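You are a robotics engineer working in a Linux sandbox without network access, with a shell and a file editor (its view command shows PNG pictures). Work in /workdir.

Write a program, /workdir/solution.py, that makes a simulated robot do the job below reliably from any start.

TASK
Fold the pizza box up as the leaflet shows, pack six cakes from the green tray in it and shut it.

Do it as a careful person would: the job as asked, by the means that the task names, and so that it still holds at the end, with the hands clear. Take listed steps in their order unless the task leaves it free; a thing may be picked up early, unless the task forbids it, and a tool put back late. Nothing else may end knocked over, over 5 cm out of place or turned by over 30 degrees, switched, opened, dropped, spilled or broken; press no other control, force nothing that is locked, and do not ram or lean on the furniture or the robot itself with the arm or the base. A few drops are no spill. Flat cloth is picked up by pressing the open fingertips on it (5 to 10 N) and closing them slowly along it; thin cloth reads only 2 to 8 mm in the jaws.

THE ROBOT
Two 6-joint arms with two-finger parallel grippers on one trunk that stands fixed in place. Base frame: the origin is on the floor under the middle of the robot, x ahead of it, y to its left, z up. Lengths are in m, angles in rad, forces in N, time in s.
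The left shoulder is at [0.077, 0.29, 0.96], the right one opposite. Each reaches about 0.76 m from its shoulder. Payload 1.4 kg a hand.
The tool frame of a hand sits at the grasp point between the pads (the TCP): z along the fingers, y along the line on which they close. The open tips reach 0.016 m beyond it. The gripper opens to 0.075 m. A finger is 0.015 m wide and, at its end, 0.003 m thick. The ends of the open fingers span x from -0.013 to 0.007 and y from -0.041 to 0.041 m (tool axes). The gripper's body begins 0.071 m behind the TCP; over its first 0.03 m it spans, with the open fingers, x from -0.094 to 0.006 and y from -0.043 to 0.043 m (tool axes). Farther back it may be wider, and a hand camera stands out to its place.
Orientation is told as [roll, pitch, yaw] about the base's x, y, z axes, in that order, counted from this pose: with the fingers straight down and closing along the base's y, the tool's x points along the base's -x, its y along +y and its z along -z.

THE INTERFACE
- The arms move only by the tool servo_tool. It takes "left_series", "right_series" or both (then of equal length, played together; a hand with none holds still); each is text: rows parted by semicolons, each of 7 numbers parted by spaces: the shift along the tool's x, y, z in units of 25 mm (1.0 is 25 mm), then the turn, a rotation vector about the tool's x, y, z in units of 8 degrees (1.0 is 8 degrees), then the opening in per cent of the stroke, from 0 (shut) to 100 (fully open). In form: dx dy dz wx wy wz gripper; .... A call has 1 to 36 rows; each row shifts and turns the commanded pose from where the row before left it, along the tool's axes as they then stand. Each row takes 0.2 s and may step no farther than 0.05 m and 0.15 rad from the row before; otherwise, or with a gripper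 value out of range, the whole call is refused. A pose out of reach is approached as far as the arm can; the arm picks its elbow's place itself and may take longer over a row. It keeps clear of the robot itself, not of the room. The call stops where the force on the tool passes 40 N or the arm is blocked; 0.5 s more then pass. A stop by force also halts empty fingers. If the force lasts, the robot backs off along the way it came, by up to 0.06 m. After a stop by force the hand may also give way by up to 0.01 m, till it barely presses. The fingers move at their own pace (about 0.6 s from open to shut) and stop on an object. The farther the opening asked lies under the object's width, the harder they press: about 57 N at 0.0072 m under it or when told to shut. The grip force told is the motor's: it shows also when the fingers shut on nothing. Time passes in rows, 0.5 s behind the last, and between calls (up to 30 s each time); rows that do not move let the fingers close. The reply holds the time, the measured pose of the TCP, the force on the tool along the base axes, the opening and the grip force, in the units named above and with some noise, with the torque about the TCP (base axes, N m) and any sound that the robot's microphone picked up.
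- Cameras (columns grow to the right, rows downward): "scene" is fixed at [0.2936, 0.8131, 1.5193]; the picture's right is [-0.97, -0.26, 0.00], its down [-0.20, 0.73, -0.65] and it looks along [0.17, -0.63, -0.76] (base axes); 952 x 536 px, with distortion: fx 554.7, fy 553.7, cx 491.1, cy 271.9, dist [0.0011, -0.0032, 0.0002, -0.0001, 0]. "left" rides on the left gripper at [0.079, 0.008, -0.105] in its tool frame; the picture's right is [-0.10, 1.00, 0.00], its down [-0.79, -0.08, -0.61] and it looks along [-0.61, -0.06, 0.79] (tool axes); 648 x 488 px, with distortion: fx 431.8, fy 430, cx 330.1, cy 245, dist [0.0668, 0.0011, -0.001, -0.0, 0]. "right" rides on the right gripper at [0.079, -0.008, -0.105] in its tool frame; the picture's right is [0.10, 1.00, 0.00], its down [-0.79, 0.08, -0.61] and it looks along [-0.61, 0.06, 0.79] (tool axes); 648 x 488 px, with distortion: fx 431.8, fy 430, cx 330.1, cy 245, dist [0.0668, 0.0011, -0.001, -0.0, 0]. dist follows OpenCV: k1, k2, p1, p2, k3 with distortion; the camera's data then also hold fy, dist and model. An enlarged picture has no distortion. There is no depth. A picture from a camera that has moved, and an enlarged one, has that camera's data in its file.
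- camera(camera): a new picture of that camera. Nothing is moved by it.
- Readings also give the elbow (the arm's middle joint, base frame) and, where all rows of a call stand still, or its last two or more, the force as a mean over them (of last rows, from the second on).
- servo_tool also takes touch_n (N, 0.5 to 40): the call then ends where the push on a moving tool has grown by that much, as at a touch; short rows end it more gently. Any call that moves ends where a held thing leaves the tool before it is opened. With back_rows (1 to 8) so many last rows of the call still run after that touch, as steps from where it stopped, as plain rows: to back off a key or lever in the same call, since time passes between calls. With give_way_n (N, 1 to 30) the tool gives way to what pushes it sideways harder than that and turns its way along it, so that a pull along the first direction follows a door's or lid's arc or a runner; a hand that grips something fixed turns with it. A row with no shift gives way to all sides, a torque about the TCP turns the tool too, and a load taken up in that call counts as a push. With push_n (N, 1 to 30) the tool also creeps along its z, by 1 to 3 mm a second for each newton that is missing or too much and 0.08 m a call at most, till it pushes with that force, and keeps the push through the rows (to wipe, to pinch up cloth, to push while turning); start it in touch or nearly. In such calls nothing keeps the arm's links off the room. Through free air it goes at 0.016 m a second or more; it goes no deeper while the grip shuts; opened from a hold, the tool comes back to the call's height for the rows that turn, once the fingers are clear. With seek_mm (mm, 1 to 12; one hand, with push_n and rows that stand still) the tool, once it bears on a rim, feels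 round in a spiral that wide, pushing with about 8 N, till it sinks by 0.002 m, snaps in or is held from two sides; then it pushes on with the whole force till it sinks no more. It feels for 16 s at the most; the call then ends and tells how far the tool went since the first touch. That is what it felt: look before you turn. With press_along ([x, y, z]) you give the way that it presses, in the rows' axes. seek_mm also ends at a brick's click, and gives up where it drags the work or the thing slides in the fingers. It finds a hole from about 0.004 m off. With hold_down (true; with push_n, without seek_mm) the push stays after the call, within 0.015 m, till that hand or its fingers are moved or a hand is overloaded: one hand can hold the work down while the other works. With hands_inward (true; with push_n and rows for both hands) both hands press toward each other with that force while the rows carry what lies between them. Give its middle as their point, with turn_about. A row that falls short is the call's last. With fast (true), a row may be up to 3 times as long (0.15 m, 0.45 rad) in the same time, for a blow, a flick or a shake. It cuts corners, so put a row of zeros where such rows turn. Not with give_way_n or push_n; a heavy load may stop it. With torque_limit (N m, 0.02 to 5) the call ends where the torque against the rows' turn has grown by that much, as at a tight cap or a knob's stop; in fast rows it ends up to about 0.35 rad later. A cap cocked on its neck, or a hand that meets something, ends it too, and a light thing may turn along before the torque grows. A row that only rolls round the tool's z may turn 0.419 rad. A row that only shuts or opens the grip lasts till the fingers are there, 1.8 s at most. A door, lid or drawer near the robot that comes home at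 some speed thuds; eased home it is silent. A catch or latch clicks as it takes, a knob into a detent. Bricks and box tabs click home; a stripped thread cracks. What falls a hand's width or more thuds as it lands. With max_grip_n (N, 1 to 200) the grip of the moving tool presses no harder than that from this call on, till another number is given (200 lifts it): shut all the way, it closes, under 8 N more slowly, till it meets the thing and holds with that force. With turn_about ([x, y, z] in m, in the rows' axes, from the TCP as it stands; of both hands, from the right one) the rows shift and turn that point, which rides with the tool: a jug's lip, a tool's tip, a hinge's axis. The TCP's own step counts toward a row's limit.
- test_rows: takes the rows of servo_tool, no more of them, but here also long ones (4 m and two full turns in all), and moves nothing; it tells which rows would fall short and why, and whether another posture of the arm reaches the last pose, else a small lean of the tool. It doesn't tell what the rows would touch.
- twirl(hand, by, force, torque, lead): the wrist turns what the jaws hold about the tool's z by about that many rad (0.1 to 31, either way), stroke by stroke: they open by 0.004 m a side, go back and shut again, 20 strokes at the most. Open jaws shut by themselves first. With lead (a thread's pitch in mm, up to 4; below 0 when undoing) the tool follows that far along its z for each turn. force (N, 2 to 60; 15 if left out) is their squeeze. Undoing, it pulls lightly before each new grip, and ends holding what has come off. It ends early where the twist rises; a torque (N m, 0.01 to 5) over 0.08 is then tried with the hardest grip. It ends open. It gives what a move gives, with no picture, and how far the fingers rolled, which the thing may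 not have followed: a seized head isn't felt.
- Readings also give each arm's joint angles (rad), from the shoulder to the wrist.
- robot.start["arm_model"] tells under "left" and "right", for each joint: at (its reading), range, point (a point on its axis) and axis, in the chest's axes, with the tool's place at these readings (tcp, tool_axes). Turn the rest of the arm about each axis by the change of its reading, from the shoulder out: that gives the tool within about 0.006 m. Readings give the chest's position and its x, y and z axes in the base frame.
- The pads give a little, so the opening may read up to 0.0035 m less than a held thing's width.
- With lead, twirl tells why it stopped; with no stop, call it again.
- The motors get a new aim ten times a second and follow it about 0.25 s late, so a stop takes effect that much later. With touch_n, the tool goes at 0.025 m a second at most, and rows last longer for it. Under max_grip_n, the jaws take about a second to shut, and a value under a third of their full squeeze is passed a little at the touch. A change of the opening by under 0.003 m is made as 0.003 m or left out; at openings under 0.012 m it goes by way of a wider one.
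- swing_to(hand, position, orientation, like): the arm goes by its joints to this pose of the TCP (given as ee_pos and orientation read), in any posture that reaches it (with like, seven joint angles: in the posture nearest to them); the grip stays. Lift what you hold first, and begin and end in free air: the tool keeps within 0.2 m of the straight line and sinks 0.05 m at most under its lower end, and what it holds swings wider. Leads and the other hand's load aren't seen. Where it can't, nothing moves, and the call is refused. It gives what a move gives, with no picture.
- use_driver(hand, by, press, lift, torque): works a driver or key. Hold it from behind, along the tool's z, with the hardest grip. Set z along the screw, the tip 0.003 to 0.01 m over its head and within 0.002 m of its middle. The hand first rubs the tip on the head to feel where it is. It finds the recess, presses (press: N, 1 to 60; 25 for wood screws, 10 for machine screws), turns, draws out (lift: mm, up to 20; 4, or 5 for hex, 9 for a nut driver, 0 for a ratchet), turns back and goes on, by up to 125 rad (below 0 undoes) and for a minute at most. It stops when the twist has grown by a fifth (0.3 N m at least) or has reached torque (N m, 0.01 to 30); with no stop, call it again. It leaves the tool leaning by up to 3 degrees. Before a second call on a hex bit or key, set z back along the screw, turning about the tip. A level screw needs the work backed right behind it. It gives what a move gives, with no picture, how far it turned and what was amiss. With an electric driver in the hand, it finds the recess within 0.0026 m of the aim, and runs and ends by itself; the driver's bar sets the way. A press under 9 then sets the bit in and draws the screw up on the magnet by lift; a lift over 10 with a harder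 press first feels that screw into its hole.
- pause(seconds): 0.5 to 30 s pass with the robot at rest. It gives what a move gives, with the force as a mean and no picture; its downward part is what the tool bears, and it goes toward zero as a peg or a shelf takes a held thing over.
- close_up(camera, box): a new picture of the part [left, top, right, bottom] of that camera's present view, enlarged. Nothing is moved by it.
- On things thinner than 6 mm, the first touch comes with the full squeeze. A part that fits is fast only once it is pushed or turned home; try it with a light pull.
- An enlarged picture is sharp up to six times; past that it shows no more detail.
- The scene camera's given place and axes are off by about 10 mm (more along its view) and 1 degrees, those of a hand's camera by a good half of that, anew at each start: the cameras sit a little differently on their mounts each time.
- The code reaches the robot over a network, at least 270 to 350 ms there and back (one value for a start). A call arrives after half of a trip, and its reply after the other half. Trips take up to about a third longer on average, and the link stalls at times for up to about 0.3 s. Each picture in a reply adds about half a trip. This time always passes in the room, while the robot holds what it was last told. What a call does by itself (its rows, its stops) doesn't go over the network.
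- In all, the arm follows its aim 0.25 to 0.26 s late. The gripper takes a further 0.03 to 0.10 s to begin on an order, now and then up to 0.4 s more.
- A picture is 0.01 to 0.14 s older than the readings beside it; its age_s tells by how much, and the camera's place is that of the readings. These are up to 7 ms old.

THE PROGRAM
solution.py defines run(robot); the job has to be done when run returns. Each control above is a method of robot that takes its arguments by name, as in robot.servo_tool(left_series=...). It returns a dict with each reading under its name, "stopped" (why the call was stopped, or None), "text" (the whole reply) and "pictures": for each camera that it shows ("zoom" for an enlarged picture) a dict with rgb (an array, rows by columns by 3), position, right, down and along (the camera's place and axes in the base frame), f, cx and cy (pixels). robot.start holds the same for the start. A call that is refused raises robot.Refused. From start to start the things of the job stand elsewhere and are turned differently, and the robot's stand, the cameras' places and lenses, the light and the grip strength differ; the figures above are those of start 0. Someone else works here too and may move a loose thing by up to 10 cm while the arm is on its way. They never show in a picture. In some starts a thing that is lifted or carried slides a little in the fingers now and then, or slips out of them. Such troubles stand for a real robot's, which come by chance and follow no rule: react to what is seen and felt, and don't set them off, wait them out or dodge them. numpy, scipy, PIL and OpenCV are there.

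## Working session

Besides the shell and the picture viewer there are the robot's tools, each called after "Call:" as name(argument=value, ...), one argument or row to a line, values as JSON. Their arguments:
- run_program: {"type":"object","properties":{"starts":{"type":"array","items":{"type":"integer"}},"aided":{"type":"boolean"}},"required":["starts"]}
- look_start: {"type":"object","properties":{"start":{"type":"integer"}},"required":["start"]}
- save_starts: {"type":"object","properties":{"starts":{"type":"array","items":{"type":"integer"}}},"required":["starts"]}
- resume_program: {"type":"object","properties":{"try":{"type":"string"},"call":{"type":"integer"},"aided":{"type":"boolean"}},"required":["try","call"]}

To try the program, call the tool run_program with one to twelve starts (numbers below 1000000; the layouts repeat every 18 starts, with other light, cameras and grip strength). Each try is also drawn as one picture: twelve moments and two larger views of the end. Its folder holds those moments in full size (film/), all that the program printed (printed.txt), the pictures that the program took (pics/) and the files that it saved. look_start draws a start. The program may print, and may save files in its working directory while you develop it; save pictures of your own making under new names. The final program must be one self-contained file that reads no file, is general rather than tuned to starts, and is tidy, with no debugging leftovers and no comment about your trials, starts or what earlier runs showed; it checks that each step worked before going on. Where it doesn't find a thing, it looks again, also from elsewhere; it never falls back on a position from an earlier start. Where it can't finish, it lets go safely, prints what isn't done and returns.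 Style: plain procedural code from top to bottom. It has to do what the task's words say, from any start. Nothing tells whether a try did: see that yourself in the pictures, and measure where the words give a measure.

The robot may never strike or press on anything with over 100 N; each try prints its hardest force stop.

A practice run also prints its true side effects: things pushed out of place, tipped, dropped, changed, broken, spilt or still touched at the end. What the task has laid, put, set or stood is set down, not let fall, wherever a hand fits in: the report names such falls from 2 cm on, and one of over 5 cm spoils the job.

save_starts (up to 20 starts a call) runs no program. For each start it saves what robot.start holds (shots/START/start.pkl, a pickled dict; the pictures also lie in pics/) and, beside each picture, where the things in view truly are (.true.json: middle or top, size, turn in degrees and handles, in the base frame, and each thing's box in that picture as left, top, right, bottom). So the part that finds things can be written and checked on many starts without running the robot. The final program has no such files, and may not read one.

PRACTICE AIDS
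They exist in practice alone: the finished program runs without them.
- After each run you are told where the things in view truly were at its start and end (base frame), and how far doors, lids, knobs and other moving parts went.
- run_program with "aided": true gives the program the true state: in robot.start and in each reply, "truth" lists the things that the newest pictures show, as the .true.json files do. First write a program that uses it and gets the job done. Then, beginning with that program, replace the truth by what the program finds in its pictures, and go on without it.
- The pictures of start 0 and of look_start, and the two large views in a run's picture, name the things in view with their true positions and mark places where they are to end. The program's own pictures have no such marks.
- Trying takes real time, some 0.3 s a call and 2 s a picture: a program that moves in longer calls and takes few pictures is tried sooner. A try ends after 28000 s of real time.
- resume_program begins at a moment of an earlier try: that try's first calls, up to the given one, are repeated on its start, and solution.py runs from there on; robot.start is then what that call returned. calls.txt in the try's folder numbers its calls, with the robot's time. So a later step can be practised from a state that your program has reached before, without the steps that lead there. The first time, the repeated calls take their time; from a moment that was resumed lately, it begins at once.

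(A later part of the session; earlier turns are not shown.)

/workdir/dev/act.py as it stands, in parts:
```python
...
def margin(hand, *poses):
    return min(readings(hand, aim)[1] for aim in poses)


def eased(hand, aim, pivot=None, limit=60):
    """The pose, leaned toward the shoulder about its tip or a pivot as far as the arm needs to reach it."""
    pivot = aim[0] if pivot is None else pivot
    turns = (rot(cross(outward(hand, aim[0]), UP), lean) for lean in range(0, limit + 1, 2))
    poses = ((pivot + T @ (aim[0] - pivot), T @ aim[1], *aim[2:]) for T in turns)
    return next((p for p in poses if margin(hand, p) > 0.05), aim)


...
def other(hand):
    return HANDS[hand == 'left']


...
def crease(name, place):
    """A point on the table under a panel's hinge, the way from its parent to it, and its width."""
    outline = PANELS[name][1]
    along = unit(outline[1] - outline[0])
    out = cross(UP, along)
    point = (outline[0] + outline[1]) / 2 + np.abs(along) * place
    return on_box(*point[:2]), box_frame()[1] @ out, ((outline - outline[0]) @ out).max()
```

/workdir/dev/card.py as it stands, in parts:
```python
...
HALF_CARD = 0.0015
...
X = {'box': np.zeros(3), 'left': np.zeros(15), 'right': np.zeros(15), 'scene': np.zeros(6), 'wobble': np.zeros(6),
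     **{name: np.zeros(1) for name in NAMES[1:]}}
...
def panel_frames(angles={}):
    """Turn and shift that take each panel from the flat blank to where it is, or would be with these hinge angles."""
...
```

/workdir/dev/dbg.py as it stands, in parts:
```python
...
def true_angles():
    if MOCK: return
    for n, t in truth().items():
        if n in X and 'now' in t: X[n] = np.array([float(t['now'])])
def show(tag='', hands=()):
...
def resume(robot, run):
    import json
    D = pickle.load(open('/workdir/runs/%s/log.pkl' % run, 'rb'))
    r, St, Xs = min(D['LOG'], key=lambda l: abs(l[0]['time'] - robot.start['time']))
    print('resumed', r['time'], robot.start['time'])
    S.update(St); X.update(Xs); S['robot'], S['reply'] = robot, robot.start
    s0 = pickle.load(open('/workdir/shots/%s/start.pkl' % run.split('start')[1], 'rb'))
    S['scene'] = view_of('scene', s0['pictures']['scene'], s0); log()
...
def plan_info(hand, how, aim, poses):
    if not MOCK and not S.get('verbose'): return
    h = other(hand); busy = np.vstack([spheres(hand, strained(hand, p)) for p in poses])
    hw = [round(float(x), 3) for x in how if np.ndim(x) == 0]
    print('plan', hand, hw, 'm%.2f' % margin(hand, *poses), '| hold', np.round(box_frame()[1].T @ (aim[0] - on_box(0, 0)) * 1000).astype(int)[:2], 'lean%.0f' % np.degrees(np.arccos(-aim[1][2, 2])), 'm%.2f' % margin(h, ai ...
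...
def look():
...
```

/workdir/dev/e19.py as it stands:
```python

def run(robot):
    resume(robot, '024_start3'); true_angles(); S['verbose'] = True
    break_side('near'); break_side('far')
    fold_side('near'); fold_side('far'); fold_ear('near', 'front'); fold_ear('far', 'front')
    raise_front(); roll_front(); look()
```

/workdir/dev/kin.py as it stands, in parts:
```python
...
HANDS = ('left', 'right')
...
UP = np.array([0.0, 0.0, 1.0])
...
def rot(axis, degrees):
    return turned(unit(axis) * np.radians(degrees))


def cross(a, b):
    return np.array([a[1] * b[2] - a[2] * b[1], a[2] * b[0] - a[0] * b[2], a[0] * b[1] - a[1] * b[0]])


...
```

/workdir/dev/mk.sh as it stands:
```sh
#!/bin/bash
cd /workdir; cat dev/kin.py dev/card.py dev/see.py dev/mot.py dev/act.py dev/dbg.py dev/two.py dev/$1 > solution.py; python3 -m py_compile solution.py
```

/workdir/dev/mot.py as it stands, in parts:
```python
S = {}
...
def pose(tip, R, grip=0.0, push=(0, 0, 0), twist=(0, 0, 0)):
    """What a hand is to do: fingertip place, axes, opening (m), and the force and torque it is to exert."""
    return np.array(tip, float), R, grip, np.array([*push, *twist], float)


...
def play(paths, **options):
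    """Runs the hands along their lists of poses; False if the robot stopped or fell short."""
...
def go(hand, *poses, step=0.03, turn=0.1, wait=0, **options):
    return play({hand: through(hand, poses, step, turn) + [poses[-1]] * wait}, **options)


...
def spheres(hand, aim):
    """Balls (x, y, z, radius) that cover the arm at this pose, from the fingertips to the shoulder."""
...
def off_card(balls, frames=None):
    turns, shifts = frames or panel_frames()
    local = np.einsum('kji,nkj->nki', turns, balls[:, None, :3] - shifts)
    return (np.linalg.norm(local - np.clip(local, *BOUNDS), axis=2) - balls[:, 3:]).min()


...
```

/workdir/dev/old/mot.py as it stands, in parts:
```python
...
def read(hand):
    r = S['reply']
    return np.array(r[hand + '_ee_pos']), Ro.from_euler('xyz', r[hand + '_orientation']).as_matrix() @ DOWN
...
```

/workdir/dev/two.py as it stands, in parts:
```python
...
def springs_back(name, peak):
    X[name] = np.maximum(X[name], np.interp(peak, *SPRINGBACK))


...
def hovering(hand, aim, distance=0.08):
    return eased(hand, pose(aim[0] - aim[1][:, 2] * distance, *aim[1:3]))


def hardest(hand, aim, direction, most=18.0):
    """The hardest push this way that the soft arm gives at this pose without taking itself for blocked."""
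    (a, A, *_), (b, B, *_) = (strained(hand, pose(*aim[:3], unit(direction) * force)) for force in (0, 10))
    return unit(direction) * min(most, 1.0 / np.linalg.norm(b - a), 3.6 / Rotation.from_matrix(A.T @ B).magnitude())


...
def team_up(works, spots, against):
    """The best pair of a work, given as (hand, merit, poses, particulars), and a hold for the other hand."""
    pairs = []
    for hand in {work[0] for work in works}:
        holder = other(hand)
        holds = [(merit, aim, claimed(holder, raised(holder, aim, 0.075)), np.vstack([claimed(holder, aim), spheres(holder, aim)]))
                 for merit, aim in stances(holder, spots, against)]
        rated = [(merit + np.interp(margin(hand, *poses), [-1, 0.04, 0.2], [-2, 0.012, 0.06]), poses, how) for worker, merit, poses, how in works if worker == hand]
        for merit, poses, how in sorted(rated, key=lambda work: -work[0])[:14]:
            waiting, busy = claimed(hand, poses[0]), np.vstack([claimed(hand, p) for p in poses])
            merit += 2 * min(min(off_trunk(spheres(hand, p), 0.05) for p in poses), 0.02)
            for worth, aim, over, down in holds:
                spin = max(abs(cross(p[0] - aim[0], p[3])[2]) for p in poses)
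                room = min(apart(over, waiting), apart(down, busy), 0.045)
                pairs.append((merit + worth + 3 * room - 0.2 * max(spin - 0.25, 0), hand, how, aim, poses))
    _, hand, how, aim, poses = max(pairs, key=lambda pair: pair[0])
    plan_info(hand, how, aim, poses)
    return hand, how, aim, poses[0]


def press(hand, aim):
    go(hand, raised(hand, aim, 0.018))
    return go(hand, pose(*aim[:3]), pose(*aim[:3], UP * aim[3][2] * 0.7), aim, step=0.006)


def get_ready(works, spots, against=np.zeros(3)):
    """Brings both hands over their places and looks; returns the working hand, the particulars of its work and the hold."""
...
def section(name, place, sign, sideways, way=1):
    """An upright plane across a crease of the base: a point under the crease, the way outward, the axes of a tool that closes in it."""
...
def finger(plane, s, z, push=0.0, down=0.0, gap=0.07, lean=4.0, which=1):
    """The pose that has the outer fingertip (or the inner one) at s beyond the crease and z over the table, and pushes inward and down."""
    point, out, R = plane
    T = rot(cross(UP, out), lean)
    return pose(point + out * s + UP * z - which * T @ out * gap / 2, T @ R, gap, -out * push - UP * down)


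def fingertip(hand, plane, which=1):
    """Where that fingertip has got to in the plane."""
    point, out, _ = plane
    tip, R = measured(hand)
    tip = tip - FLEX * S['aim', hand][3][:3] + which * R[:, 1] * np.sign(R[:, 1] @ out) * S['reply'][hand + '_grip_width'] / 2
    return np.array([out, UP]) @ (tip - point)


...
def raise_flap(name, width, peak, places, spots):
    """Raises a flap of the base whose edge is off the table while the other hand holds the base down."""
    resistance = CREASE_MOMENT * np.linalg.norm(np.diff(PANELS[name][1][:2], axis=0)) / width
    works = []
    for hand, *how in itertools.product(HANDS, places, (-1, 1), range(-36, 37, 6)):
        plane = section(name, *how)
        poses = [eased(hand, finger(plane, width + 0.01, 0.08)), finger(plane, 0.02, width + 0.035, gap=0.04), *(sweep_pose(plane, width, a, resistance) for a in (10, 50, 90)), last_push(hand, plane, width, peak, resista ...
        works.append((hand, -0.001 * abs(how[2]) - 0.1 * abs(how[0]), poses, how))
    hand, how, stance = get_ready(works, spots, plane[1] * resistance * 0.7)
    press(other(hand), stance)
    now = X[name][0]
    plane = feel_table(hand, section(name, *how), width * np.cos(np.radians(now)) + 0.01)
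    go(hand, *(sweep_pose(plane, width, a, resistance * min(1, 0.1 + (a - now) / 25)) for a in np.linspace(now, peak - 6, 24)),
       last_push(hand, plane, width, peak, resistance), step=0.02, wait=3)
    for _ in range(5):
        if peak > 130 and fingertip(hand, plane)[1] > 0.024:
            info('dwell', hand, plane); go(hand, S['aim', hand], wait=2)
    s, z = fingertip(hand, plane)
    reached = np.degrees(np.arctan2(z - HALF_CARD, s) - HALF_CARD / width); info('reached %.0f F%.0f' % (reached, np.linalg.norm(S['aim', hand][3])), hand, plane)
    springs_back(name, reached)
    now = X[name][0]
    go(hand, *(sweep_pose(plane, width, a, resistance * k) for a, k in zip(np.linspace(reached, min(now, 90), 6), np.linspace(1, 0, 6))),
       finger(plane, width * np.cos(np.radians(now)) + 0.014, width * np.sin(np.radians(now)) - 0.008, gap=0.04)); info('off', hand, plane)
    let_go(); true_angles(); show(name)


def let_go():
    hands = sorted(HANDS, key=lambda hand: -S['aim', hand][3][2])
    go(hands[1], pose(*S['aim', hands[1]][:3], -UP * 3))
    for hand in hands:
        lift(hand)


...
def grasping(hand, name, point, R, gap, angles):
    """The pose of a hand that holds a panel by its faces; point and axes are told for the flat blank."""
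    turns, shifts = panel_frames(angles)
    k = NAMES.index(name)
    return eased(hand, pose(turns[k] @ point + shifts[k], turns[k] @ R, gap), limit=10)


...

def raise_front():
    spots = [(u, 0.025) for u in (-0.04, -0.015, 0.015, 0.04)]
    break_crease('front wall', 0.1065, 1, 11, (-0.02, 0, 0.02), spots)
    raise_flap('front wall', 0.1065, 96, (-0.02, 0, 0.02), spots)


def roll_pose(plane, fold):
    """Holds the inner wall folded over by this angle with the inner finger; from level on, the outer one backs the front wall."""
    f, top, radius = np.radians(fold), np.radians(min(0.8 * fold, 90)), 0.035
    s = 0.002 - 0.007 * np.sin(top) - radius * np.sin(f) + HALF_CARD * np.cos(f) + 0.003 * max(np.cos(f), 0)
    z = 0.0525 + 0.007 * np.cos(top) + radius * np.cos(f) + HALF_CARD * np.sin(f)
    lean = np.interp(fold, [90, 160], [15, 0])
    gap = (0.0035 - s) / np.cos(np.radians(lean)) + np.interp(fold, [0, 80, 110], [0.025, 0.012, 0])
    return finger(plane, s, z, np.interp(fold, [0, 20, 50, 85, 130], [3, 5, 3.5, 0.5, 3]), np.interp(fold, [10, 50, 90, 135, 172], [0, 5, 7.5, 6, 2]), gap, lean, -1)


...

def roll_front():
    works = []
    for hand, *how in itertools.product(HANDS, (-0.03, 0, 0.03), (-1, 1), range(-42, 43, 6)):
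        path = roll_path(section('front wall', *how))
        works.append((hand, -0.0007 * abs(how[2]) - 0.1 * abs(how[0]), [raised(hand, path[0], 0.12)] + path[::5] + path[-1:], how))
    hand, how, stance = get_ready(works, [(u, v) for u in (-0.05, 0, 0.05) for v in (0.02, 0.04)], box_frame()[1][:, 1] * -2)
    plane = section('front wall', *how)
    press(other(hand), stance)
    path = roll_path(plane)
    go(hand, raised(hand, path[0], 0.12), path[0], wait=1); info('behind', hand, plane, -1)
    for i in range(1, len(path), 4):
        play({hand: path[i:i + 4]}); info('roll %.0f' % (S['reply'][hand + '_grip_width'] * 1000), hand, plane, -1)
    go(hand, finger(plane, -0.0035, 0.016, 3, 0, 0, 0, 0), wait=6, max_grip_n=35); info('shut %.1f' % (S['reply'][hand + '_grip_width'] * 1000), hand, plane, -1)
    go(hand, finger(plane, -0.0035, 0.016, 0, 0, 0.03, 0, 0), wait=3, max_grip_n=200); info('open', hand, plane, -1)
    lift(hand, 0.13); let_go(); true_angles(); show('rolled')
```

```bash
cd /workdir && python3 - <<'E'
s=open('dev/two.py').read()
s=s.replace("fingertip(hand, plane)[1] > 0.024","fingertip(hand, plane)[1] > 0.0255")
a=s.index('def raise_front('); b=s.index('def roll_pose(')
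s=s[:a]+'''def tip_base(name):
    """Breaks the crease of the front or back wall: one hand holds that wall flat, the other lifts the base by a side."""
    v = 1 if name == 'back wall' else -1

    def path(hand, where, place, sign, tilt):
        u = 1 if where == 'far' else -1
        R = rot(UP, tilt) @ np.array([(0, -sign * u, 0), (0, 0, sign), (-u, 0, 0)]).T
        tip, R = grasping(hand, where + ' side', np.array([u * 0.132, place, HALF_CARD]), R, 0, {})[:2]
        point, out, _ = section(name, 0, 1, 0)
        turns = [(rot(cross(UP, out), a), min(1, a / 14)) for a in np.linspace(0, 32, 11)]
        return [pose(tip, R, 0.035)] + [eased(hand, pose(point + T @ (tip - point), T @ R, 0, T @ UP * 2.8 * k), limit=10) for T, k in turns]

    works = []
    for hand, *how in itertools.product(HANDS, ('near', 'far'), (-0.025 * v, -0.055 * v), (-1, 1), (-30, -15, 0, 15, 30)):
        poses = path(hand, *how)
        works.append((hand, -0.0005 * abs(how[3]), [hovering(hand, poses[0], 0.06), *poses[::4], poses[-1]], how))
    hand, how, stance = get_ready(works, [(0, v * 0.099)])
    press(other(hand), stance)
    poses = path(hand, *how)
    go(hand, hovering(hand, poses[0], 0.04), poses[0], step=0.02, wait=1)
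    go(hand, poses[1], wait=3); show('grip', [hand])
    go(hand, *poses[1:], wait=2); show('tipped', [hand])
    springs_back(name, 30)
    go(hand, *poses[-2:0:-1])
    go(hand, poses[0], wait=2)
    let_go(); true_angles(); show(name)


def raise_front():
    tip_base('front wall')
    raise_flap('front wall', 0.1065, 96, (-0.02, 0, 0.02), [(u, 0.025) for u in (-0.04, -0.015, 0.015, 0.04)])


'''+s[b:]
open('dev/two.py','w').write(s)
s=open('dev/dbg.py').read()
s=s.replace("hw = [round(float(x), 3) for x in how if np.ndim(x) == 0]","hw = [x if isinstance(x, str) else round(float(x), 3) for x in how if np.ndim(x) == 0]")
open('dev/dbg.py','w').write(s)
open('dev/e20.py','w').write('''

def run(robot):
    resume(robot, '041_start3'); true_angles(); S['verbose'] = True
    X['near front ear'][0] = X['far front ear'][0] = 78
    raise_front(); roll_front(); look()
''')
E
awk '$2>350 && $2<375' runs/041_start3/calls.txt | cut -c1-60
```

```text
137 350.7 s servo_tool
138 352.4 s servo_tool
139 354.3 s servo_tool
140 355.8 s servo_tool
141 357.6 s servo_tool
142 364.1 s servo_tool
143 368.6 s servo_tool
144 372.7 s servo_tool
145 373.1 s camera
146 373.7 s camera
147 374.2 s close_up
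```

```bash
cd /workdir && sh dev/mk.sh e20.py && time python3 dev/mock.py 3 141 | grep -v '^-'
```

```text
resumed 357.6 357.6
plan left ['far', 0.025, 1.0, 30.0] m0.24 | hold [  0 -99] lean28 m0.28 apart91 card19 F-13
CARD left -2 0 4
CARD left -2 0 13
CARD left -2 9 10
plan right [-0.02, 1.0, 36.0] m0.19 | hold [40 25] lean21 m1.17 apart47 card18 F-18
plan right [-0.03, 1.0, 30.0] m0.21 | hold [ 0 40] lean30 m0.79 apart73 card15 F-18
mock: time 449 calls 43 pics 0
real	0m8.557s
user	0m8.314s
sys	0m0.140s
```

```bash
cd /workdir && python3 - <<'E'
s=open('dev/two.py').read()
s=s.replace("""        rated = [(merit + np.interp(margin(hand, *poses), [-1, 0.04, 0.2], [-2, 0.012, 0.06]), poses, how) for worker, merit, poses, how in works if worker == hand]""",
"""        rated = [(merit + np.interp(margin(hand, *poses), [-1, 0.04, 0.2], [-2, 0.012, 0.06]) + 3 * min(off_card(spheres(hand, poses[1])[8:], frames), 0.012), poses, how)
                 for worker, merit, poses, how in works if worker == hand]""")
s=s.replace("    pairs = []\n    for hand in {work","    pairs, frames = [], panel_frames()\n    for hand in {work")
open('dev/two.py','w').write(s)
E
sh dev/mk.sh e20.py && time python3 dev/mock.py 3 141 | grep -v '^-'
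```

```text
resumed 357.6 357.6
plan left ['far', 0.055, 1.0, 30.0] m0.21 | hold [  0 -99] lean28 m0.28 apart106 card19 F-13
plan right [-0.02, 1.0, 36.0] m0.19 | hold [40 25] lean21 m1.17 apart47 card18 F-18
plan right [-0.03, 1.0, 30.0] m0.21 | hold [ 0 40] lean30 m0.79 apart73 card15 F-18
mock: time 451 calls 43 pics 0
real	0m8.252s
user	0m8.380s
sys	0m0.076s
```

Call:
resume_program(
  try="041_start3",
  call=141,
  aided=true,
)

```text
start 3: the program ran to its end; ended at 466 s after 55 calls; force stops 0; side effects: none; picture: runs/042_start3/film.png
truly, at the start (base frame, m): pizza box middle [0.435, 0.186, 0.741], turned 6.0 degrees; cake middle [0.452, -0.251, 0.758], turned -1.0 degrees; pizza box inside top [0.435, 0.188, 0.743], turned 6.0 degrees; cake middle [0.454, -0.173, 0.758], turned -1.0 degrees; cake middle [0.376, -0.093, 0.758], turned -1.0 degrees; cake middle [0.374, -0.171, 0.758], turned -1.0 degrees; cake middle [0.372, -0.249, 0.758], turned -1.0 degrees; cake middle [0.456, -0.095, 0.758], turned -1.0 degrees; green tray middle [0.414, -0.172, 0.747], turned -1.0 degrees; pizza box left front ear middle [0.32, 0.066, 0.741], turned to -0.0 degrees (shut 90.0, open 0.0); pizza box left side middle [0.308, 0.173, 0.741], turned to 0.0 degrees (shut 90.0, open 0.0); pizza box front wall middle [0.446, 0.08, 0.741], turned to -0.0 degrees (shut 90.0, open 0.0); pizza box wall top middle [0.449, 0.051, 0.741], turned to -0.0 degrees (shut 90.0, open 0.0); pizza box left back ear middle [0.297, 0.279, 0.741], turned to 0.0 degrees (shut 90.0, open 0.0); pizza box inner wall middle [0.452, 0.023, 0.741], turned to -0.0 degrees (shut 90.0, open 0.0); pizza box back wall middle [0.424, 0.293, 0.741], turned to -0.0 degrees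 (shut 90.0, open 0.0)
truly, at the end (base frame, m): pizza box middle [0.415, 0.241, 0.741], turned 11.0 degrees; pizza box inside top [0.414, 0.243, 0.743], turned 11.0 degrees; cake middle [0.454, -0.173, 0.758], turned -1.0 degrees; cake middle [0.372, -0.249, 0.758], turned -1.0 degrees; pizza box left side middle [0.314, 0.222, 0.767], turned to 87.5 degrees (shut 90.0, open 0.0); pizza box left back ear middle [0.28, 0.32, 0.766], turned to -31.9 degrees (shut 90.0, open 0.0); pizza box inner wall middle [0.432, 0.15, 0.803], turned to 65.0 degrees (shut 90.0, open 0.0); pizza box back wall middle [0.394, 0.347, 0.742], turned to 0.2 degrees (shut 90.0, open 0.0); pizza box wall top middle [0.436, 0.13, 0.785], turned to 28.8 degrees (shut 90.0, open 0.0); pizza box left front ear middle [0.358, 0.148, 0.768], turned to 85.4 degrees (shut 90.0, open 0.0); pizza box front wall middle [0.433, 0.146, 0.762], turned to 52.2 degrees (shut 90.0, open 0.0); pizza box right front ear middle [0.505, 0.174, 0.771], turned to 81.1 degrees (shut 90.0, open 0.0); pizza box right side middle [0.518, 0.261, 0.767], turned to 81.8 degrees (shut 90.0, open 0.0); pizza box right back ear middle [0.5, 0.366, 0.766], turned to -5.6 degrees (shut 90.0, open 0.0); pizza box lid middle [0.375, 0.447, 0.742], turned to -0.2 degrees (shut 90.0, open 0.0); pizza box left lid wing middle [0.26, 0.428, 0.742], turned to 1.2 degrees (shut 90.0, open 0.0)
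truly, parts that move: pizza box left front ear turns from 90 (shut) to 0 (open) degrees: -0 at the start, -53.5 to 146.3 on the way, 85.4 at the end; pizza box left side turns from 90 (shut) to 0 (open) degrees: 0 at the start, -0.1 to 153.8 on the way, 87.5 at the end; pizza box front wall turns from 90 (shut) to 0 (open) degrees: -0 at the start, -1.5 to 93.6 on the way, 52.2 at the end; pizza box wall top turns from 90 (shut) to 0 (open) degrees: -0 at the start, -0.4 to 58.6 on the way, 28.8 at the end; pizza box left back ear turns from 90 (shut) to 0 (open) degrees: 0 at the start, -53.5 to 0.3 on the way, -31.9 at the end; pizza box inner wall turns from 90 (shut) to 0 (open) degrees: -0 at the start, -0 to 122.6 on the way, 65 at the end; pizza box back wall turns from 90 (shut) to 0 (open) degrees: -0 at the start, -1.8 to 9 on the way, 0.2 at the end; pizza box left lid wing turns from 90 (shut) to 0 (open) degrees: 0.1 at the start, 0.1 to 3.9 on the way, 1.2 at the end
resumed 357.6 357.6
plan left ['far', 0.055, 1.0, 30.0] m0.22 | hold [  0 -99] lean28 m0.28 apart105 card20 F-13
look [-3.9 -3.7 -0.9] [0.6  0.53] t=368 box 414,241,11/0 FBE=-8 NFE=78 FFE=78 FS=82 NS=86
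grip t=378 FBE=-2 | [104  54  30] d[-2 -1 -1] r[0 0 0] F[-1  0  0] g2
tipped t=381 box 416,228,11/33 FW=33 BW=-2 | [105  16 101] d[ 0 -2  1] r[1 0 0] F[-2  2 -3] g2
front wall t=390 box 414,241,11/0 FBE=-6 FW=6 BW=-0
plan right [-0.02, 1.0, 36.0] m0.19 | hold [40 25] lean21 m1.18 apart47 card18 F-18
look [-4.5 -5.3 -0.7] [0.73 0.46] t=399 NBE=-32
table [118   0] F[1 7] t=408 FW=2
reached 96 F3 [-11  96] F[5 0] t=415 IW=7 WT=8 FS=77 FW=91 NFE=92 FFE=92 NS=81
off [87 68] F[-2  0] t=417 IW=1 WT=1 FW=46 NFE=78 FFE=78
front wall t=422 
plan right [0.0, 1.0, 36.0] m0.21 | hold [-50  40] lean21 m0.73 apart50 card15 F-18
look [-2.9 -5.   0.7] [0.38 0.23] t=430 
behind [99 57] F[0 0] t=438 
roll 25 [49 82] F[3 1] t=440 FW=63 NFE=84 FFE=81
roll 25 [ 3 94] F[5 0] t=441 WT=3 FW=89 NFE=89 FFE=89 FS=76
roll 33 [-16  93] F[6 1] t=443 IW=10 WT=12 FW=93 NFE=108 FFE=101
roll 46 [-33  84] F[3 4] t=445 IW=13 WT=33 NFE=118 FFE=104
roll 55 [-43  66] F[0 8] t=446 WT=59 NFE=108 FFE=108 FS=81
roll 47 [-43  56] F[ 6 10] t=448 WT=53 IW=35 NS=83 NFE=106 FS=83
roll 38 [-38  50] F[ 7 12] t=450 WT=35 IW=68 FW=92 NFE=102 FFE=103
roll 24 [-23  37] F[8 8] t=451 WT=46 IW=94 NS=85 NFE=92 FFE=92 FS=85
roll 16 [-15  37] F[0 9] t=453 IW=108
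shut 8.8 [-9 37] F[3 4] t=456 box 415,241,11/0 WT=53 IW=123 NS=87 NFE=90 FFE=90 FS=87
open [-23  35] F[2 2] t=457 WT=41 IW=97 FW=87
rolled t=464 IW=65 WT=29 NFE=85 FW=52 FFE=81 FS=82
look [-4.7 -4.9 -0.3] [0.53 0.08] t=464
```

```bash
cd /workdir && python3 - <<'E'
s=open('dev/two.py').read()
s=s.replace("for a in np.linspace(0, 32, 11)]","for a in np.linspace(0, 40, 13)]").replace("*poses[::4], poses[-1]], how","*poses[::5], poses[-1]], how").replace("springs_back(name, 30)","springs_back(name, 27)")
a=s.index('def roll_pose('); b=s.index('def roll_front(')
s=s[:a]+'''def level_pose(plane, fold):
    """Bends the wall top over by this angle. The finger nears the crease as the flap comes down on the ears, so that only this crease gives."""
    radius, wall, force = (np.interp(fold, [0, 20, 45, 70, 85, 98], values) for values in (
        [0.043, 0.041, 0.036, 0.027, 0.022, 0.022], np.radians([88, 92, 92, 89, 85, 84]), [3, 6.3, 7.5, 11, 14, 15]))
    f = np.radians(fold)
    return finger(plane, 0.051 * np.cos(wall) - radius * np.sin(f) + 0.003 * np.cos(f), 0.0525 + radius * np.cos(f) + HALF_CARD * np.sin(f),
                  force * np.cos(f), force * np.sin(f), np.interp(fold, [0, 45], [0.025, 0.04]), 12, -1)


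def tuck_pose(plane, fold):
    """Bends the inner wall down by this angle with the inner finger while the outer one backs the front wall."""
    f, lean = np.radians(fold), np.interp(fold, [20, 70], [12, 0])
    s = -0.007 - 0.032 * np.cos(f) - HALF_CARD * np.sin(f)
    return finger(plane, s, 0.0525 - 0.032 * np.sin(f) + HALF_CARD * np.cos(f), 0, np.interp(fold, [0, 45, 90], [9, 7, 4]), (0.002 - s) / np.cos(np.radians(lean)), lean, -1)


def roll_path(plane):
    """Pushes the front wall upright by the edge of the inner wall, and the inner wall over and down."""
    now, width = X['front wall'][0], 0.1065
    path = [finger(plane, width * np.cos(np.radians(now)) + 0.022, width * np.sin(np.radians(now)) - 0.018, 0, 0, 0.025, 12, -1)]
    for a in np.radians(np.linspace(now, 85, 8)):
        path.append(finger(plane, width * np.cos(a) + 0.004, width * np.sin(a) - 0.014, 3.0 * (np.degrees(a) - now) / (85 - now), 0, 0.025, 12, -1))
    return path + [level_pose(plane, fold) for fold in [*np.linspace(0, 98, 16), 98, 98, 98, 98]] + [tuck_pose(plane, fold) for fold in np.linspace(5, 85, 16)]


'''+s[b:]
s=s.replace("go(hand, finger(plane, -0.0035, 0.016, 3, 0, 0, 0, 0), wait=6, max_grip_n=35)","go(hand, finger(plane, -0.0035, 0.018, 0, 4, 0, 0, 0), wait=6, max_grip_n=35)")
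s=s.replace("play({hand: path[i:i + 4]}); info","go(hand, *path[i:i + 4]); info")
open('dev/two.py','w').write(s)
open('dev/e20.py','w').write('''

def run(robot):
    resume(robot, '042_start3'); true_angles(); S['verbose'] = True
    roll_front(); look()
''')
E
awk '$2>415 && $2<432' runs/042_start3/calls.txt | cut -c1-60
```

```text
167 417.1 s servo_tool
168 419.2 s servo_tool
169 420.6 s servo_tool
170 422.3 s servo_tool
171 427.7 s servo_tool
172 430.1 s servo_tool
173 430.4 s camera
174 431.0 s camera
175 431.6 s close_up
```

```bash
cd /workdir && sh dev/mk.sh e20.py && time python3 dev/mock.py 3 170 | grep -v '^-'
```

```text
resumed 422.3 422.3
plan right [-0.03, 1.0, 30.0] m0.22 | hold [ 0 40] lean15 m0.88 apart48 card19 F-18
mock: time 462 calls 22 pics 0
real	0m5.409s
user	0m5.117s
sys	0m0.189s
```

Call:
resume_program(
  try="042_start3",
  call=170,
  aided=true,
)

```text
start 3: the program ran to its end; ended at 473 s after 28 calls; force stops 0; side effects: none; picture: runs/043_start3/film.png
truly, at the start (base frame, m): pizza box middle [0.435, 0.186, 0.741], turned 6.0 degrees; cake middle [0.452, -0.251, 0.758], turned -1.0 degrees; pizza box inside top [0.435, 0.188, 0.743], turned 6.0 degrees; cake middle [0.454, -0.173, 0.758], turned -1.0 degrees; cake middle [0.376, -0.093, 0.758], turned -1.0 degrees; cake middle [0.374, -0.171, 0.758], turned -1.0 degrees; cake middle [0.372, -0.249, 0.758], turned -1.0 degrees; cake middle [0.456, -0.095, 0.758], turned -1.0 degrees; green tray middle [0.414, -0.172, 0.747], turned -1.0 degrees; pizza box left front ear middle [0.32, 0.066, 0.741], turned to -0.0 degrees (shut 90.0, open 0.0); pizza box left side middle [0.308, 0.173, 0.741], turned to 0.0 degrees (shut 90.0, open 0.0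); pizza box front wall middle [0.446, 0.08, 0.741], turned to -0.0 degrees (shut 90.0, open 0.0); pizza box wall top middle [0.449, 0.051, 0.741], turned to -0.0 degrees (shut 90.0, open 0.0); pizza box left back ear middle [0.297, 0.279, 0.741], turned to 0.0 degrees (shut 90.0, open 0.0); pizza box inner wall middle [0.452, 0.023, 0.741], turned to -0.0 degrees (shut 90.0, open 0.0); pizza box back wall middle [0.424, 0.293, 0.741], turned to -0.0 degrees (shut 90.0, open 0.0)
truly, at the end (base frame, m): pizza box middle [0.424, 0.247, 0.741], turned 8.0 degrees; pizza box inside top [0.424, 0.249, 0.743], turned 8.0 degrees; cake middle [0.454, -0.173, 0.758], turned -1.0 degrees; cake middle [0.376, -0.093, 0.758], turned -1.0 degrees; cake middle [0.374, -0.171, 0.758], turned -1.0 degrees; cake middle [0.456, -0.095, 0.758], turned -1.0 degrees; pizza box back wall middle [0.41, 0.354, 0.742], turned to 0.1 degrees (shut 90.0, open 0.0); pizza box left side middle [0.322, 0.234, 0.767], turned to 86.5 degrees (shut 90.0, open 0.0); pizza box left back ear middle [0.294, 0.333, 0.766], turned to -32.0 degrees (shut 90.0, open 0.0); pizza box right side middle [0.536, 0.262, 0.765], turned to 65.1 degrees (shut 90.0, open 0.0); pizza box left front ear middle [0.361, 0.15, 0.769], turned to 70.2 degrees (shut 90.0, open 0.0); pizza box right back ear middle [0.525, 0.368, 0.763], turned to -7.0 degrees (shut 90.0, open 0.0); pizza box right front ear middle [0.521, 0.175, 0.777], turned to 77.1 degrees (shut 90.0, open 0.0); pizza box front wall middle [0.438, 0.141, 0.743], turned to 3.3 degrees (shut 90.0, open 0.0); pizza box lid middle [0.397, 0.455, 0.742], turned to -0.1 degrees (shut 90.0, open 0.0); pizza box wall top middle [0.442, 0.112, 0.745], turned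 to 0.2 degrees (shut 90.0, open 0.0)
truly, parts that move: pizza box left front ear turns from 90 (shut) to 0 (open) degrees: -0 at the start, -0 to 78.4 on the way, 70.2 at the end; pizza box left side turns from 90 (shut) to 0 (open) degrees: 0 at the start, 0 to 86.5 on the way, 86.5 at the end; pizza box front wall turns from 90 (shut) to 0 (open) degrees: -0 at the start, -0 to 3.3 on the way, 3.3 at the end; pizza box wall top turns from 90 (shut) to 0 (open) degrees: -0 at the start, -0.4 to 0.2 on the way, 0.2 at the end; pizza box left back ear turns from 90 (shut) to 0 (open) degrees: 0 at the start, -32.1 to 0 on the way, -32 at the end; pizza box inner wall turns from 90 (shut) to 0 (open) degrees: -0 at the start, -0 to 0.4 on the way, 0.3 at the end; pizza box back wall turns from 90 (shut) to 0 (open) degrees: -0 at the start, -0.2 to 0.1 on the way, 0.1 at the end; pizza box right front ear turns from 90 (shut) to 0 (open) degrees: 77.7 at the start, 77.1 to 77.7 on the way, 77.1 at the end
resumed 422.3 422.4
plan right [-0.03, 1.0, 30.0] m0.22 | hold [ 0 40] lean15 m0.88 apart48 card19 F-18
look [-5.6 -5.4  0.6] [0.56 0.23] t=431 box 424,248,8/0 NS=86 NBE=-32 FS=65 NFE=78 FBE=-7 FFE=77 FW=3
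behind [97 52] F[0 0] t=439 
roll 25 [ 54 135] F[-1 -1] t=441 
roll 25 [-25 192] F[-1  0] t=442 
roll 32 [-64 196] F[4 0] t=444 
roll 41 [-73 165] F[2 0] t=446 box 424,247,8/0 
roll 41 [-47  99] F[1 1] t=448 
roll 41 [ 9 40] F[1 1] t=450 NFE=70
roll 41 [ 9 40] F[0 0] t=451 
roll 41 [-39  78] F[4 0] t=453 
roll 34 [-42  81] F[4 1] t=455 
roll 24 [-40  85] F[ 3 -1] t=458 
roll 13 [-29  81] F[-4  0] t=460 
shut 0.0 [-23  81] F[-1  0] t=462 
open [-46 100] F[-2  1] t=464 
rolled t=471 
look [-6.1 -5.8 -0.2] [0.62 0.  ] t=471
```

```bash
cd /workdir && cat > dev/e20.py <<'E'


def run(robot):
    resume(robot, '041_start3'); true_angles(); S['verbose'] = True
    X['near front ear'][0] = X['far front ear'][0] = 78
    raise_front(); roll_front(); look()
E
sh dev/mk.sh e20.py && time python3 dev/mock.py 3 141 | grep -v '^-'
```

```text
resumed 357.6 357.6
plan left ['near', 0.055, 1.0, -30.0] m0.36 | hold [  0 -99] lean31 m0.27 apart82 card14 F-13
plan right [-0.02, 1.0, 36.0] m0.19 | hold [40 25] lean21 m1.17 apart47 card18 F-18
plan right [-0.03, 1.0, 30.0] m0.20 | hold [ 0 40] lean15 m0.87 apart48 card19 F-18
mock: time 460 calls 45 pics 0
real	0m9.607s
user	0m9.412s
sys	0m0.141s
```

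Call:
resume_program(
  try="041_start3",
  call=141,
  aided=true,
)

```text
start 3: the program crashed; ended at 454 s after 43 calls; force stops 0; side effects: cake box inner is still touched; picture: runs/044_start3/film.png
truly, at the start (base frame, m): pizza box middle [0.435, 0.186, 0.741], turned 6.0 degrees; cake middle [0.452, -0.251, 0.758], turned -1.0 degrees; pizza box inside top [0.435, 0.188, 0.743], turned 6.0 degrees; cake middle [0.454, -0.173, 0.758], turned -1.0 degrees; cake middle [0.376, -0.093, 0.758], turned -1.0 degrees; cake middle [0.374, -0.171, 0.758], turned -1.0 degrees; cake middle [0.372, -0.249, 0.758], turned -1.0 degrees; cake middle [0.456, -0.095, 0.758], turned -1.0 degrees; green tray middle [0.414, -0.172, 0.747], turned -1.0 degrees; pizza box left front ear middle [0.32, 0.066, 0.741], turned to -0.0 degrees (shut 90.0, open 0.0); pizza box left side middle [0.308, 0.173, 0.741], turned to 0.0 degrees (shut 90.0, open 0.0); pizza box front wall middle [0.446, 0.08, 0.741], turned to -0.0 degrees (shut 90.0, open 0.0); pizza box wall top middle [0.449, 0.051, 0.741], turned to -0.0 degrees (shut 90.0, open 0.0); pizza box left back ear middle [0.297, 0.279, 0.741], turned to 0.0 degrees (shut 90.0, open 0.0); pizza box inner wall middle [0.452, 0.023, 0.741], turned to -0.0 degrees (shut 90.0, open 0.0); pizza box back wall middle [0.424, 0.293, 0.741], turned to -0.0 degrees (shut 90.0, open 0.0)
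truly, at the end (base frame, m): pizza box middle [0.418, 0.249, 0.741], turned 11.0 degrees; pizza box inside top [0.417, 0.25, 0.743], turned 11.0 degrees; cake middle [0.454, -0.173, 0.758], turned -1.0 degrees; cake middle [0.376, -0.093, 0.758], turned -1.0 degrees; cake middle [0.456, -0.095, 0.758], turned -1.0 degrees; pizza box inner wall middle [0.427, 0.199, 0.805], turned to 8.8 degrees (shut 90.0, open 0.0); pizza box wall top middle [0.432, 0.173, 0.794], turned to 58.7 degrees (shut 90.0, open 0.0); pizza box left front ear middle [0.355, 0.165, 0.771], turned to 104.1 degrees (shut 90.0, open 0.0); pizza box front wall middle [0.433, 0.17, 0.767], turned to 92.1 degrees (shut 90.0, open 0.0); pizza box back wall middle [0.398, 0.354, 0.741], turned to 0.0 degrees (shut 90.0, open 0.0); pizza box left side middle [0.314, 0.229, 0.767], turned to 81.7 degrees (shut 90.0, open 0.0); pizza box right side middle [0.521, 0.268, 0.767], turned to 81.2 degrees (shut 90.0, open 0.0); pizza box right front ear middle [0.507, 0.194, 0.771], turned to 105.0 degrees (shut 90.0, open 0.0); pizza box left back ear middle [0.281, 0.327, 0.765], turned to -31.9 degrees (shut 90.0, open 0.0); pizza box right back ear middle [0.505, 0.374, 0.766], turned to -7.7 degrees (shut 90.0, open 0.0); pizza box lid middle [0.379, 0.454, 0.741], turned to -0.0 degrees (shut 90.0, open 0.0)
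truly, parts that move: pizza box left front ear turns from 90 (shut) to 0 (open) degrees: -0 at the start, -0 to 120.9 on the way, 104.1 at the end; pizza box left side turns from 90 (shut) to 0 (open) degrees: 0 at the start, 0 to 87.3 on the way, 81.7 at the end; pizza box front wall turns from 90 (shut) to 0 (open) degrees: -0 at the start, -0 to 93.9 on the way, 92.1 at the end; pizza box wall top turns from 90 (shut) to 0 (open) degrees: -0 at the start, -0.4 to 60.4 on the way, 58.7 at the end; pizza box left back ear turns from 90 (shut) to 0 (open) degrees: 0 at the start, -32.1 to 0 on the way, -31.9 at the end; pizza box inner wall turns from 90 (shut) to 0 (open) degrees: -0 at the start, -0 to 13.4 on the way, 8.8 at the end; pizza box back wall turns from 90 (shut) to 0 (open) degrees: -0 at the start, -1.8 to 0.1 on the way, 0 at the end; pizza box right front ear turns from 90 (shut) to 0 (open) degrees: 77.7 at the start, 77 to 111 on the way, 105 at the end
resumed 357.6 357.6
plan left ['near', 0.055, 1.0, -30.0] m0.36 | hold [  0 -99] lean31 m0.27 apart82 card13 F-13
look [-4.2 -6.8 -1.1] [0.31 0.82] t=371 box 414,241,11/0 NBE=-32 NFE=78 FFE=78 NS=86
grip t=381 FS=82 | [-107   54   32] d[-4 -1  0] r[0 1 0] F[0 1 3] g2
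tipped t=385 box 418,221,10/41 FW=41 NFE=82 BW=-2 | [-104    4  113] d[0 1 1] r[1 0 0] F[ 0  4 -4] g2
front wall t=394 box 415,242,10/0 FW=7 NFE=78 BW=-0
plan right [-0.02, 1.0, 36.0] m0.22 | hold [40 25] lean21 m1.18 apart47 card18 F-18
look [-5.9 -5.8  0.2] [0.72 0.35] t=403 FBE=-8
table [118   0] F[0 6] t=413 FW=2
reached 96 F3 [-12  97] F[ 5 -1] t=420 IW=7 WT=8 FS=77 FW=91 NFE=93 FFE=92 NS=82
off [88 68] F[-2 -1] t=422 IW=1 WT=1 FW=46 NFE=79 FFE=78
front wall t=428 
plan right [-0.03, 1.0, 30.0] m0.21 | hold [ 0 40] lean15 m0.88 apart48 card19 F-18
look [-6.9 -6.7  0.4] [0.62 0.22] t=435 
behind [99 56] F[-1  0] t=443 
roll 25 [49 82] F[2 1] t=445 NFE=84 FW=63 FFE=81
roll 25 [ 2 94] F[3 0] t=446 IW=3 WT=4 NFE=89 FW=88 FFE=89
roll 31 [-24  92] F[7 0] t=448 IW=13 WT=17 NFE=118 FW=94 FS=76 FFE=105
roll 40 [-39  79] F[4 2] t=450 WT=42 NFE=121 FFE=106
roll 41 [-42  66] F[-1 13] t=452 WT=60 NFE=110 FS=81 FFE=111
  >> stopped in row 4 (right hand): the arm was blocked (hand on something outside); the commanded pose is now the measured one
Traceback (most recent call last):
  File "solution.py", line 1041, in run
    raise_front(); roll_front(); look()
                   ~~~~~~~~~~^^
  File "solution.py", line 1032, in roll_front
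    go(hand, *path[i:i + 4]); info('roll %.0f' % (S['reply'][hand + '_grip_width'] * 1000), hand, plane, -1)
    ~~^^^^^^^^^^^^^^^^^^^^^^
  File "solution.py", line 448, in go
    return play({hand: through(hand, poses, step, turn) + [poses[-1]] * wait}, **options)
  File "solution.py", line 438, in play
    log()
    ~~~^^
  File "solution.py", line 634, in log
    LOG.append(({k: v for k, v in r.items() if k != 'pictures'}, *state())); dump(); raise SystemError('stopped')
                                                                                     ^^^^^^^^^^^^^^^^^^^^^^^^^^^^
SystemError: stopped
```

```bash
cd /workdir && python3 - <<'E'
s=open('dev/two.py').read()
a=s.index('def level_pose('); b=s.index('def roll_front(')
s=s[:a]+'''def level_pose(plane, fold, most=14.0):
    """Bends the wall top over by this angle. When the flap is level, the outer finger presses it on the ears near its crease."""
    wall, force = (np.interp(fold, [0, 20, 45, 70, 90], values) for values in (np.radians([88, 92, 92, 88, 84]), [3, 6.3, 6.8, 8, most]))
    f = np.radians(fold)
    return finger(plane, 0.051 * np.cos(wall) - 0.042 * np.sin(f) + 0.003 * np.cos(f), 0.0525 + 0.042 * np.cos(f) + HALF_CARD * np.sin(f),
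                  force * np.cos(f), force * np.sin(f), 0.025, np.interp(fold, [30, 80], [10, -4]), -1)


def tuck_pose(plane, fold):
    """Bends the inner wall down by this angle with the inner finger while the outer one backs the front wall."""
    f = np.radians(fold)
    s = -0.006 - 0.034 * np.cos(f) - HALF_CARD * np.sin(f)
    return finger(plane, s, 0.0525 - 0.034 * np.sin(f) + HALF_CARD * np.cos(f), 0, np.interp(fold, [0, 45, 90], [9, 8, 4]),
                  np.interp(fold, [20, 45], [0.014, 0.002]) - s, np.interp(fold, [0, 25], [-8, 0]), -1)


def roll_path(plane, most=14.0):
    """Pushes the front wall upright by the edge of the inner wall, and the inner wall over and down."""
    now, width = X['front wall'][0], 0.1065
    path = [finger(plane, width * np.cos(np.radians(now)) + 0.022, width * np.sin(np.radians(now)) - 0.018, 0, 0, 0.025, 10, -1)]
    for a in np.radians(np.linspace(now, 85, 8)):
        path.append(finger(plane, width * np.cos(a) + 0.004, width * np.sin(a) - 0.014, 3.0 * (np.degrees(a) - now) / (85 - now), 0, 0.025, 10, -1))
    return path + [level_pose(plane, fold, most) for fold in [*np.linspace(0, 90, 16), 90, 90, 90, 90]] + [
        finger(plane, -0.04, 0.054, 0, 9, gap, -8, -1) for gap in (0.025, 0.035, 0.045, 0.054)] + [tuck_pose(plane, fold) for fold in np.linspace(5, 85, 16)]


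'''+s[b:]
s=s.replace("""    path = roll_path(plane)
    go(hand, raised""","""    most = -hardest(hand, level_pose(plane, 90), -UP)[2] * 0.92; print('most', most)
    path = roll_path(plane, most)
    go(hand, raised""")
open('dev/two.py','w').write(s)
E
sh dev/mk.sh e20.py && time python3 dev/mock.py 3 141 | grep -v '^-'
```

```text
resumed 357.6 357.6
plan left ['near', 0.055, 1.0, -30.0] m0.36 | hold [  0 -99] lean31 m0.27 apart82 card14 F-13
plan right [-0.02, 1.0, 36.0] m0.19 | hold [40 25] lean21 m1.17 apart47 card18 F-18
plan right [-0.03, 1.0, 42.0] m0.15 | hold [ 0 40] lean30 m0.79 apart75 card15 F-18
most 12.022275739169016
mock: time 462 calls 46 pics 0
real	0m9.510s
user	0m9.383s
sys	0m0.117s
```

Call:
resume_program(
  try="041_start3",
  call=141,
  aided=true,
)

```text
start 3: the program ran to its end; ended at 477 s after 58 calls; force stops 0; side effects: none; picture: runs/045_start3/film.png
truly, at the start (base frame, m): pizza box middle [0.435, 0.186, 0.741], turned 6.0 degrees; cake middle [0.452, -0.251, 0.758], turned -1.0 degrees; pizza box inside top [0.435, 0.188, 0.743], turned 6.0 degrees; cake middle [0.454, -0.173, 0.758], turned -1.0 degrees; cake middle [0.376, -0.093, 0.758], turned -1.0 degrees; cake middle [0.374, -0.171, 0.758], turned -1.0 degrees; cake middle [0.372, -0.249, 0.758], turned -1.0 degrees; cake middle [0.456, -0.095, 0.758], turned -1.0 degrees; green tray middle [0.414, -0.172, 0.747], turned -1.0 degrees; pizza box left front ear middle [0.32, 0.066, 0.741], turned to -0.0 degrees (shut 90.0, open 0.0); pizza box left side middle [0.308, 0.173, 0.741], turned to 0.0 degrees (shut 90.0, open 0.0); pizza box front wall middle [0.446, 0.08, 0.741], turned to -0.0 degrees (shut 90.0, open 0.0); pizza box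 wall top middle [0.449, 0.051, 0.741], turned to -0.0 degrees (shut 90.0, open 0.0); pizza box left back ear middle [0.297, 0.279, 0.741], turned to 0.0 degrees (shut 90.0, open 0.0); pizza box inner wall middle [0.452, 0.023, 0.741], turned to -0.0 degrees (shut 90.0, open 0.0); pizza box back wall middle [0.424, 0.293, 0.741], turned to -0.0 degrees (shut 90.0, open 0.0)
truly, at the end (base frame, m): pizza box middle [0.415, 0.242, 0.741], turned 10.0 degrees; cake middle [0.452, -0.251, 0.758], turned -1.0 degrees; pizza box inside top [0.414, 0.243, 0.743], turned 10.0 degrees; cake middle [0.454, -0.173, 0.758], turned -1.0 degrees; cake middle [0.376, -0.093, 0.758], turned -1.0 degrees; cake middle [0.374, -0.171, 0.758], turned -1.0 degrees; cake middle [0.372, -0.249, 0.758], turned -1.0 degrees; cake middle [0.456, -0.095, 0.758], turned -1.0 degrees; pizza box back wall middle [0.396, 0.347, 0.742], turned to 0.1 degrees (shut 90.0, open 0.0); pizza box inner wall middle [0.433, 0.138, 0.812], turned to 26.6 degrees (shut 90.0, open 0.0); pizza box right side middle [0.518, 0.26, 0.767], turned to 81.8 degrees (shut 90.0, open 0.0); pizza box left side middle [0.313, 0.224, 0.767], turned to 86.6 degrees (shut 90.0, open 0.0); pizza box right back ear middle [0.503, 0.366, 0.766], turned to -7.7 degrees (shut 90.0, open 0.0); pizza box wall top middle [0.434, 0.13, 0.785], turned to 29.7 degrees (shut 90.0, open 0.0); pizza box left back ear middle [0.281, 0.322, 0.766], turned to -31.9 degrees (shut 90.0, open 0.0); pizza box left front ear middle [0.356, 0.149, 0.769], turned to 84.8 degrees (shut 90.0, open 0.0)
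truly, parts that move: pizza box left front ear turns from 90 (shut) to 0 (open) degrees: -0 at the start, -0 to 120.7 on the way, 84.8 at the end; pizza box left side turns from 90 (shut) to 0 (open) degrees: 0 at the start, 0 to 87 on the way, 86.6 at the end; pizza box front wall turns from 90 (shut) to 0 (open) degrees: -0 at the start, -0 to 93.9 on the way, 52.5 at the end; pizza box wall top turns from 90 (shut) to 0 (open) degrees: -0 at the start, -0.4 to 58.9 on the way, 29.7 at the end; pizza box left back ear turns from 90 (shut) to 0 (open) degrees: 0 at the start, -32.1 to 0 on the way, -31.9 at the end; pizza box inner wall turns from 90 (shut) to 0 (open) degrees: -0 at the start, -0 to 53.6 on the way, 26.6 at the end; pizza box back wall turns from 90 (shut) to 0 (open) degrees: -0 at the start, -1.8 to 0.1 on the way, 0.1 at the end; pizza box right front ear turns from 90 (shut) to 0 (open) degrees: 77.7 at the start, 77 to 92.9 on the way, 91.8 at the end
resumed 357.6 357.6
plan left ['near', 0.055, 1.0, -30.0] m0.36 | hold [  0 -99] lean31 m0.27 apart82 card13 F-13
look [-5.2 -7.  -1.2] [0.23 0.77] t=371 box 414,241,11/0 NBE=-32 NFE=78 FFE=78 NS=86
grip t=381 FS=82 | [-107   54   31] d[-3 -1 -1] r[0 1 0] F[1 1 1] g2
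tipped t=385 box 418,221,10/41 FW=42 NFE=81 BW=-2 | [-103    3  113] d[1 1 0] r[1 0 0] F[-1  3 -4] g2
front wall t=394 box 415,242,10/0 FW=8 NFE=78 BW=-0
plan right [-0.02, 1.0, 36.0] m0.22 | hold [40 25] lean21 m1.18 apart47 card18 F-18
look [-6.2 -5.7 -0.2] [0.71 0.36] t=403 FBE=-8
table [118   0] F[1 6] t=413 FW=2
reached 96 F3 [-12  97] F[3 1] t=419 IW=7 WT=8 FS=77 FW=91 NFE=93 FFE=92 NS=82
off [88 69] F[-2 -1] t=422 IW=1 WT=1 FW=46 NFE=79 FFE=78
front wall t=427 
plan right [-0.03, 1.0, 42.0] m0.15 | hold [ 0 40] lean30 m0.80 apart75 card15 F-18
look [-7.7 -7.5 -0.3] [0.6  0.37] t=436 
most 12.22636312606758
behind [99 56] F[-1  1] t=443 
roll 24 [49 83] F[2 1] t=445 NFE=84 FW=64
roll 24 [ 3 94] F[5 0] t=447 IW=3 WT=4 NFE=89 FW=88
roll 24 [-20  93] F[8 1] t=448 IW=11 WT=14 NFE=117 FW=94 FS=76
roll 24 [-35  81] F[7 4] t=450 IW=13 WT=37 NFE=121
roll 24 [-43  67] F[5 5] t=452 WT=59 NFE=117 FS=80
roll 24 [-43  58] F[ 2 16] t=453 IW=31 NFE=115 WT=53 FS=82
roll 24 [-42  57] F[ 0 13] t=455 IW=33 WT=55 NS=83
roll 54 [-44  57] F[-2 10] t=457 FS=84
roll 50 [-43  55] F[ 0 11] t=459 WT=57 IW=35 FW=92 NS=84
roll 38 [-40  53] F[ 4 16] t=461 IW=40 WT=55
roll 29 [-31  52] F[ 2 19] t=462 NFE=113 WT=46 IW=54 FS=86
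roll 13 [-17  56] F[ 1 10] t=464 WT=55 IW=41 FW=91 NFE=92 FFE=93 NS=87
shut 0.0 [-9 58] F[1 9] t=466 WT=49 IW=34
open [-31  55] F[0 6] t=468 WT=53 IW=45
rolled t=476 IW=27 FS=82 WT=30 NFE=85
look [-1.4 -3.9  0.4] [0.28 0.46] t=476
```

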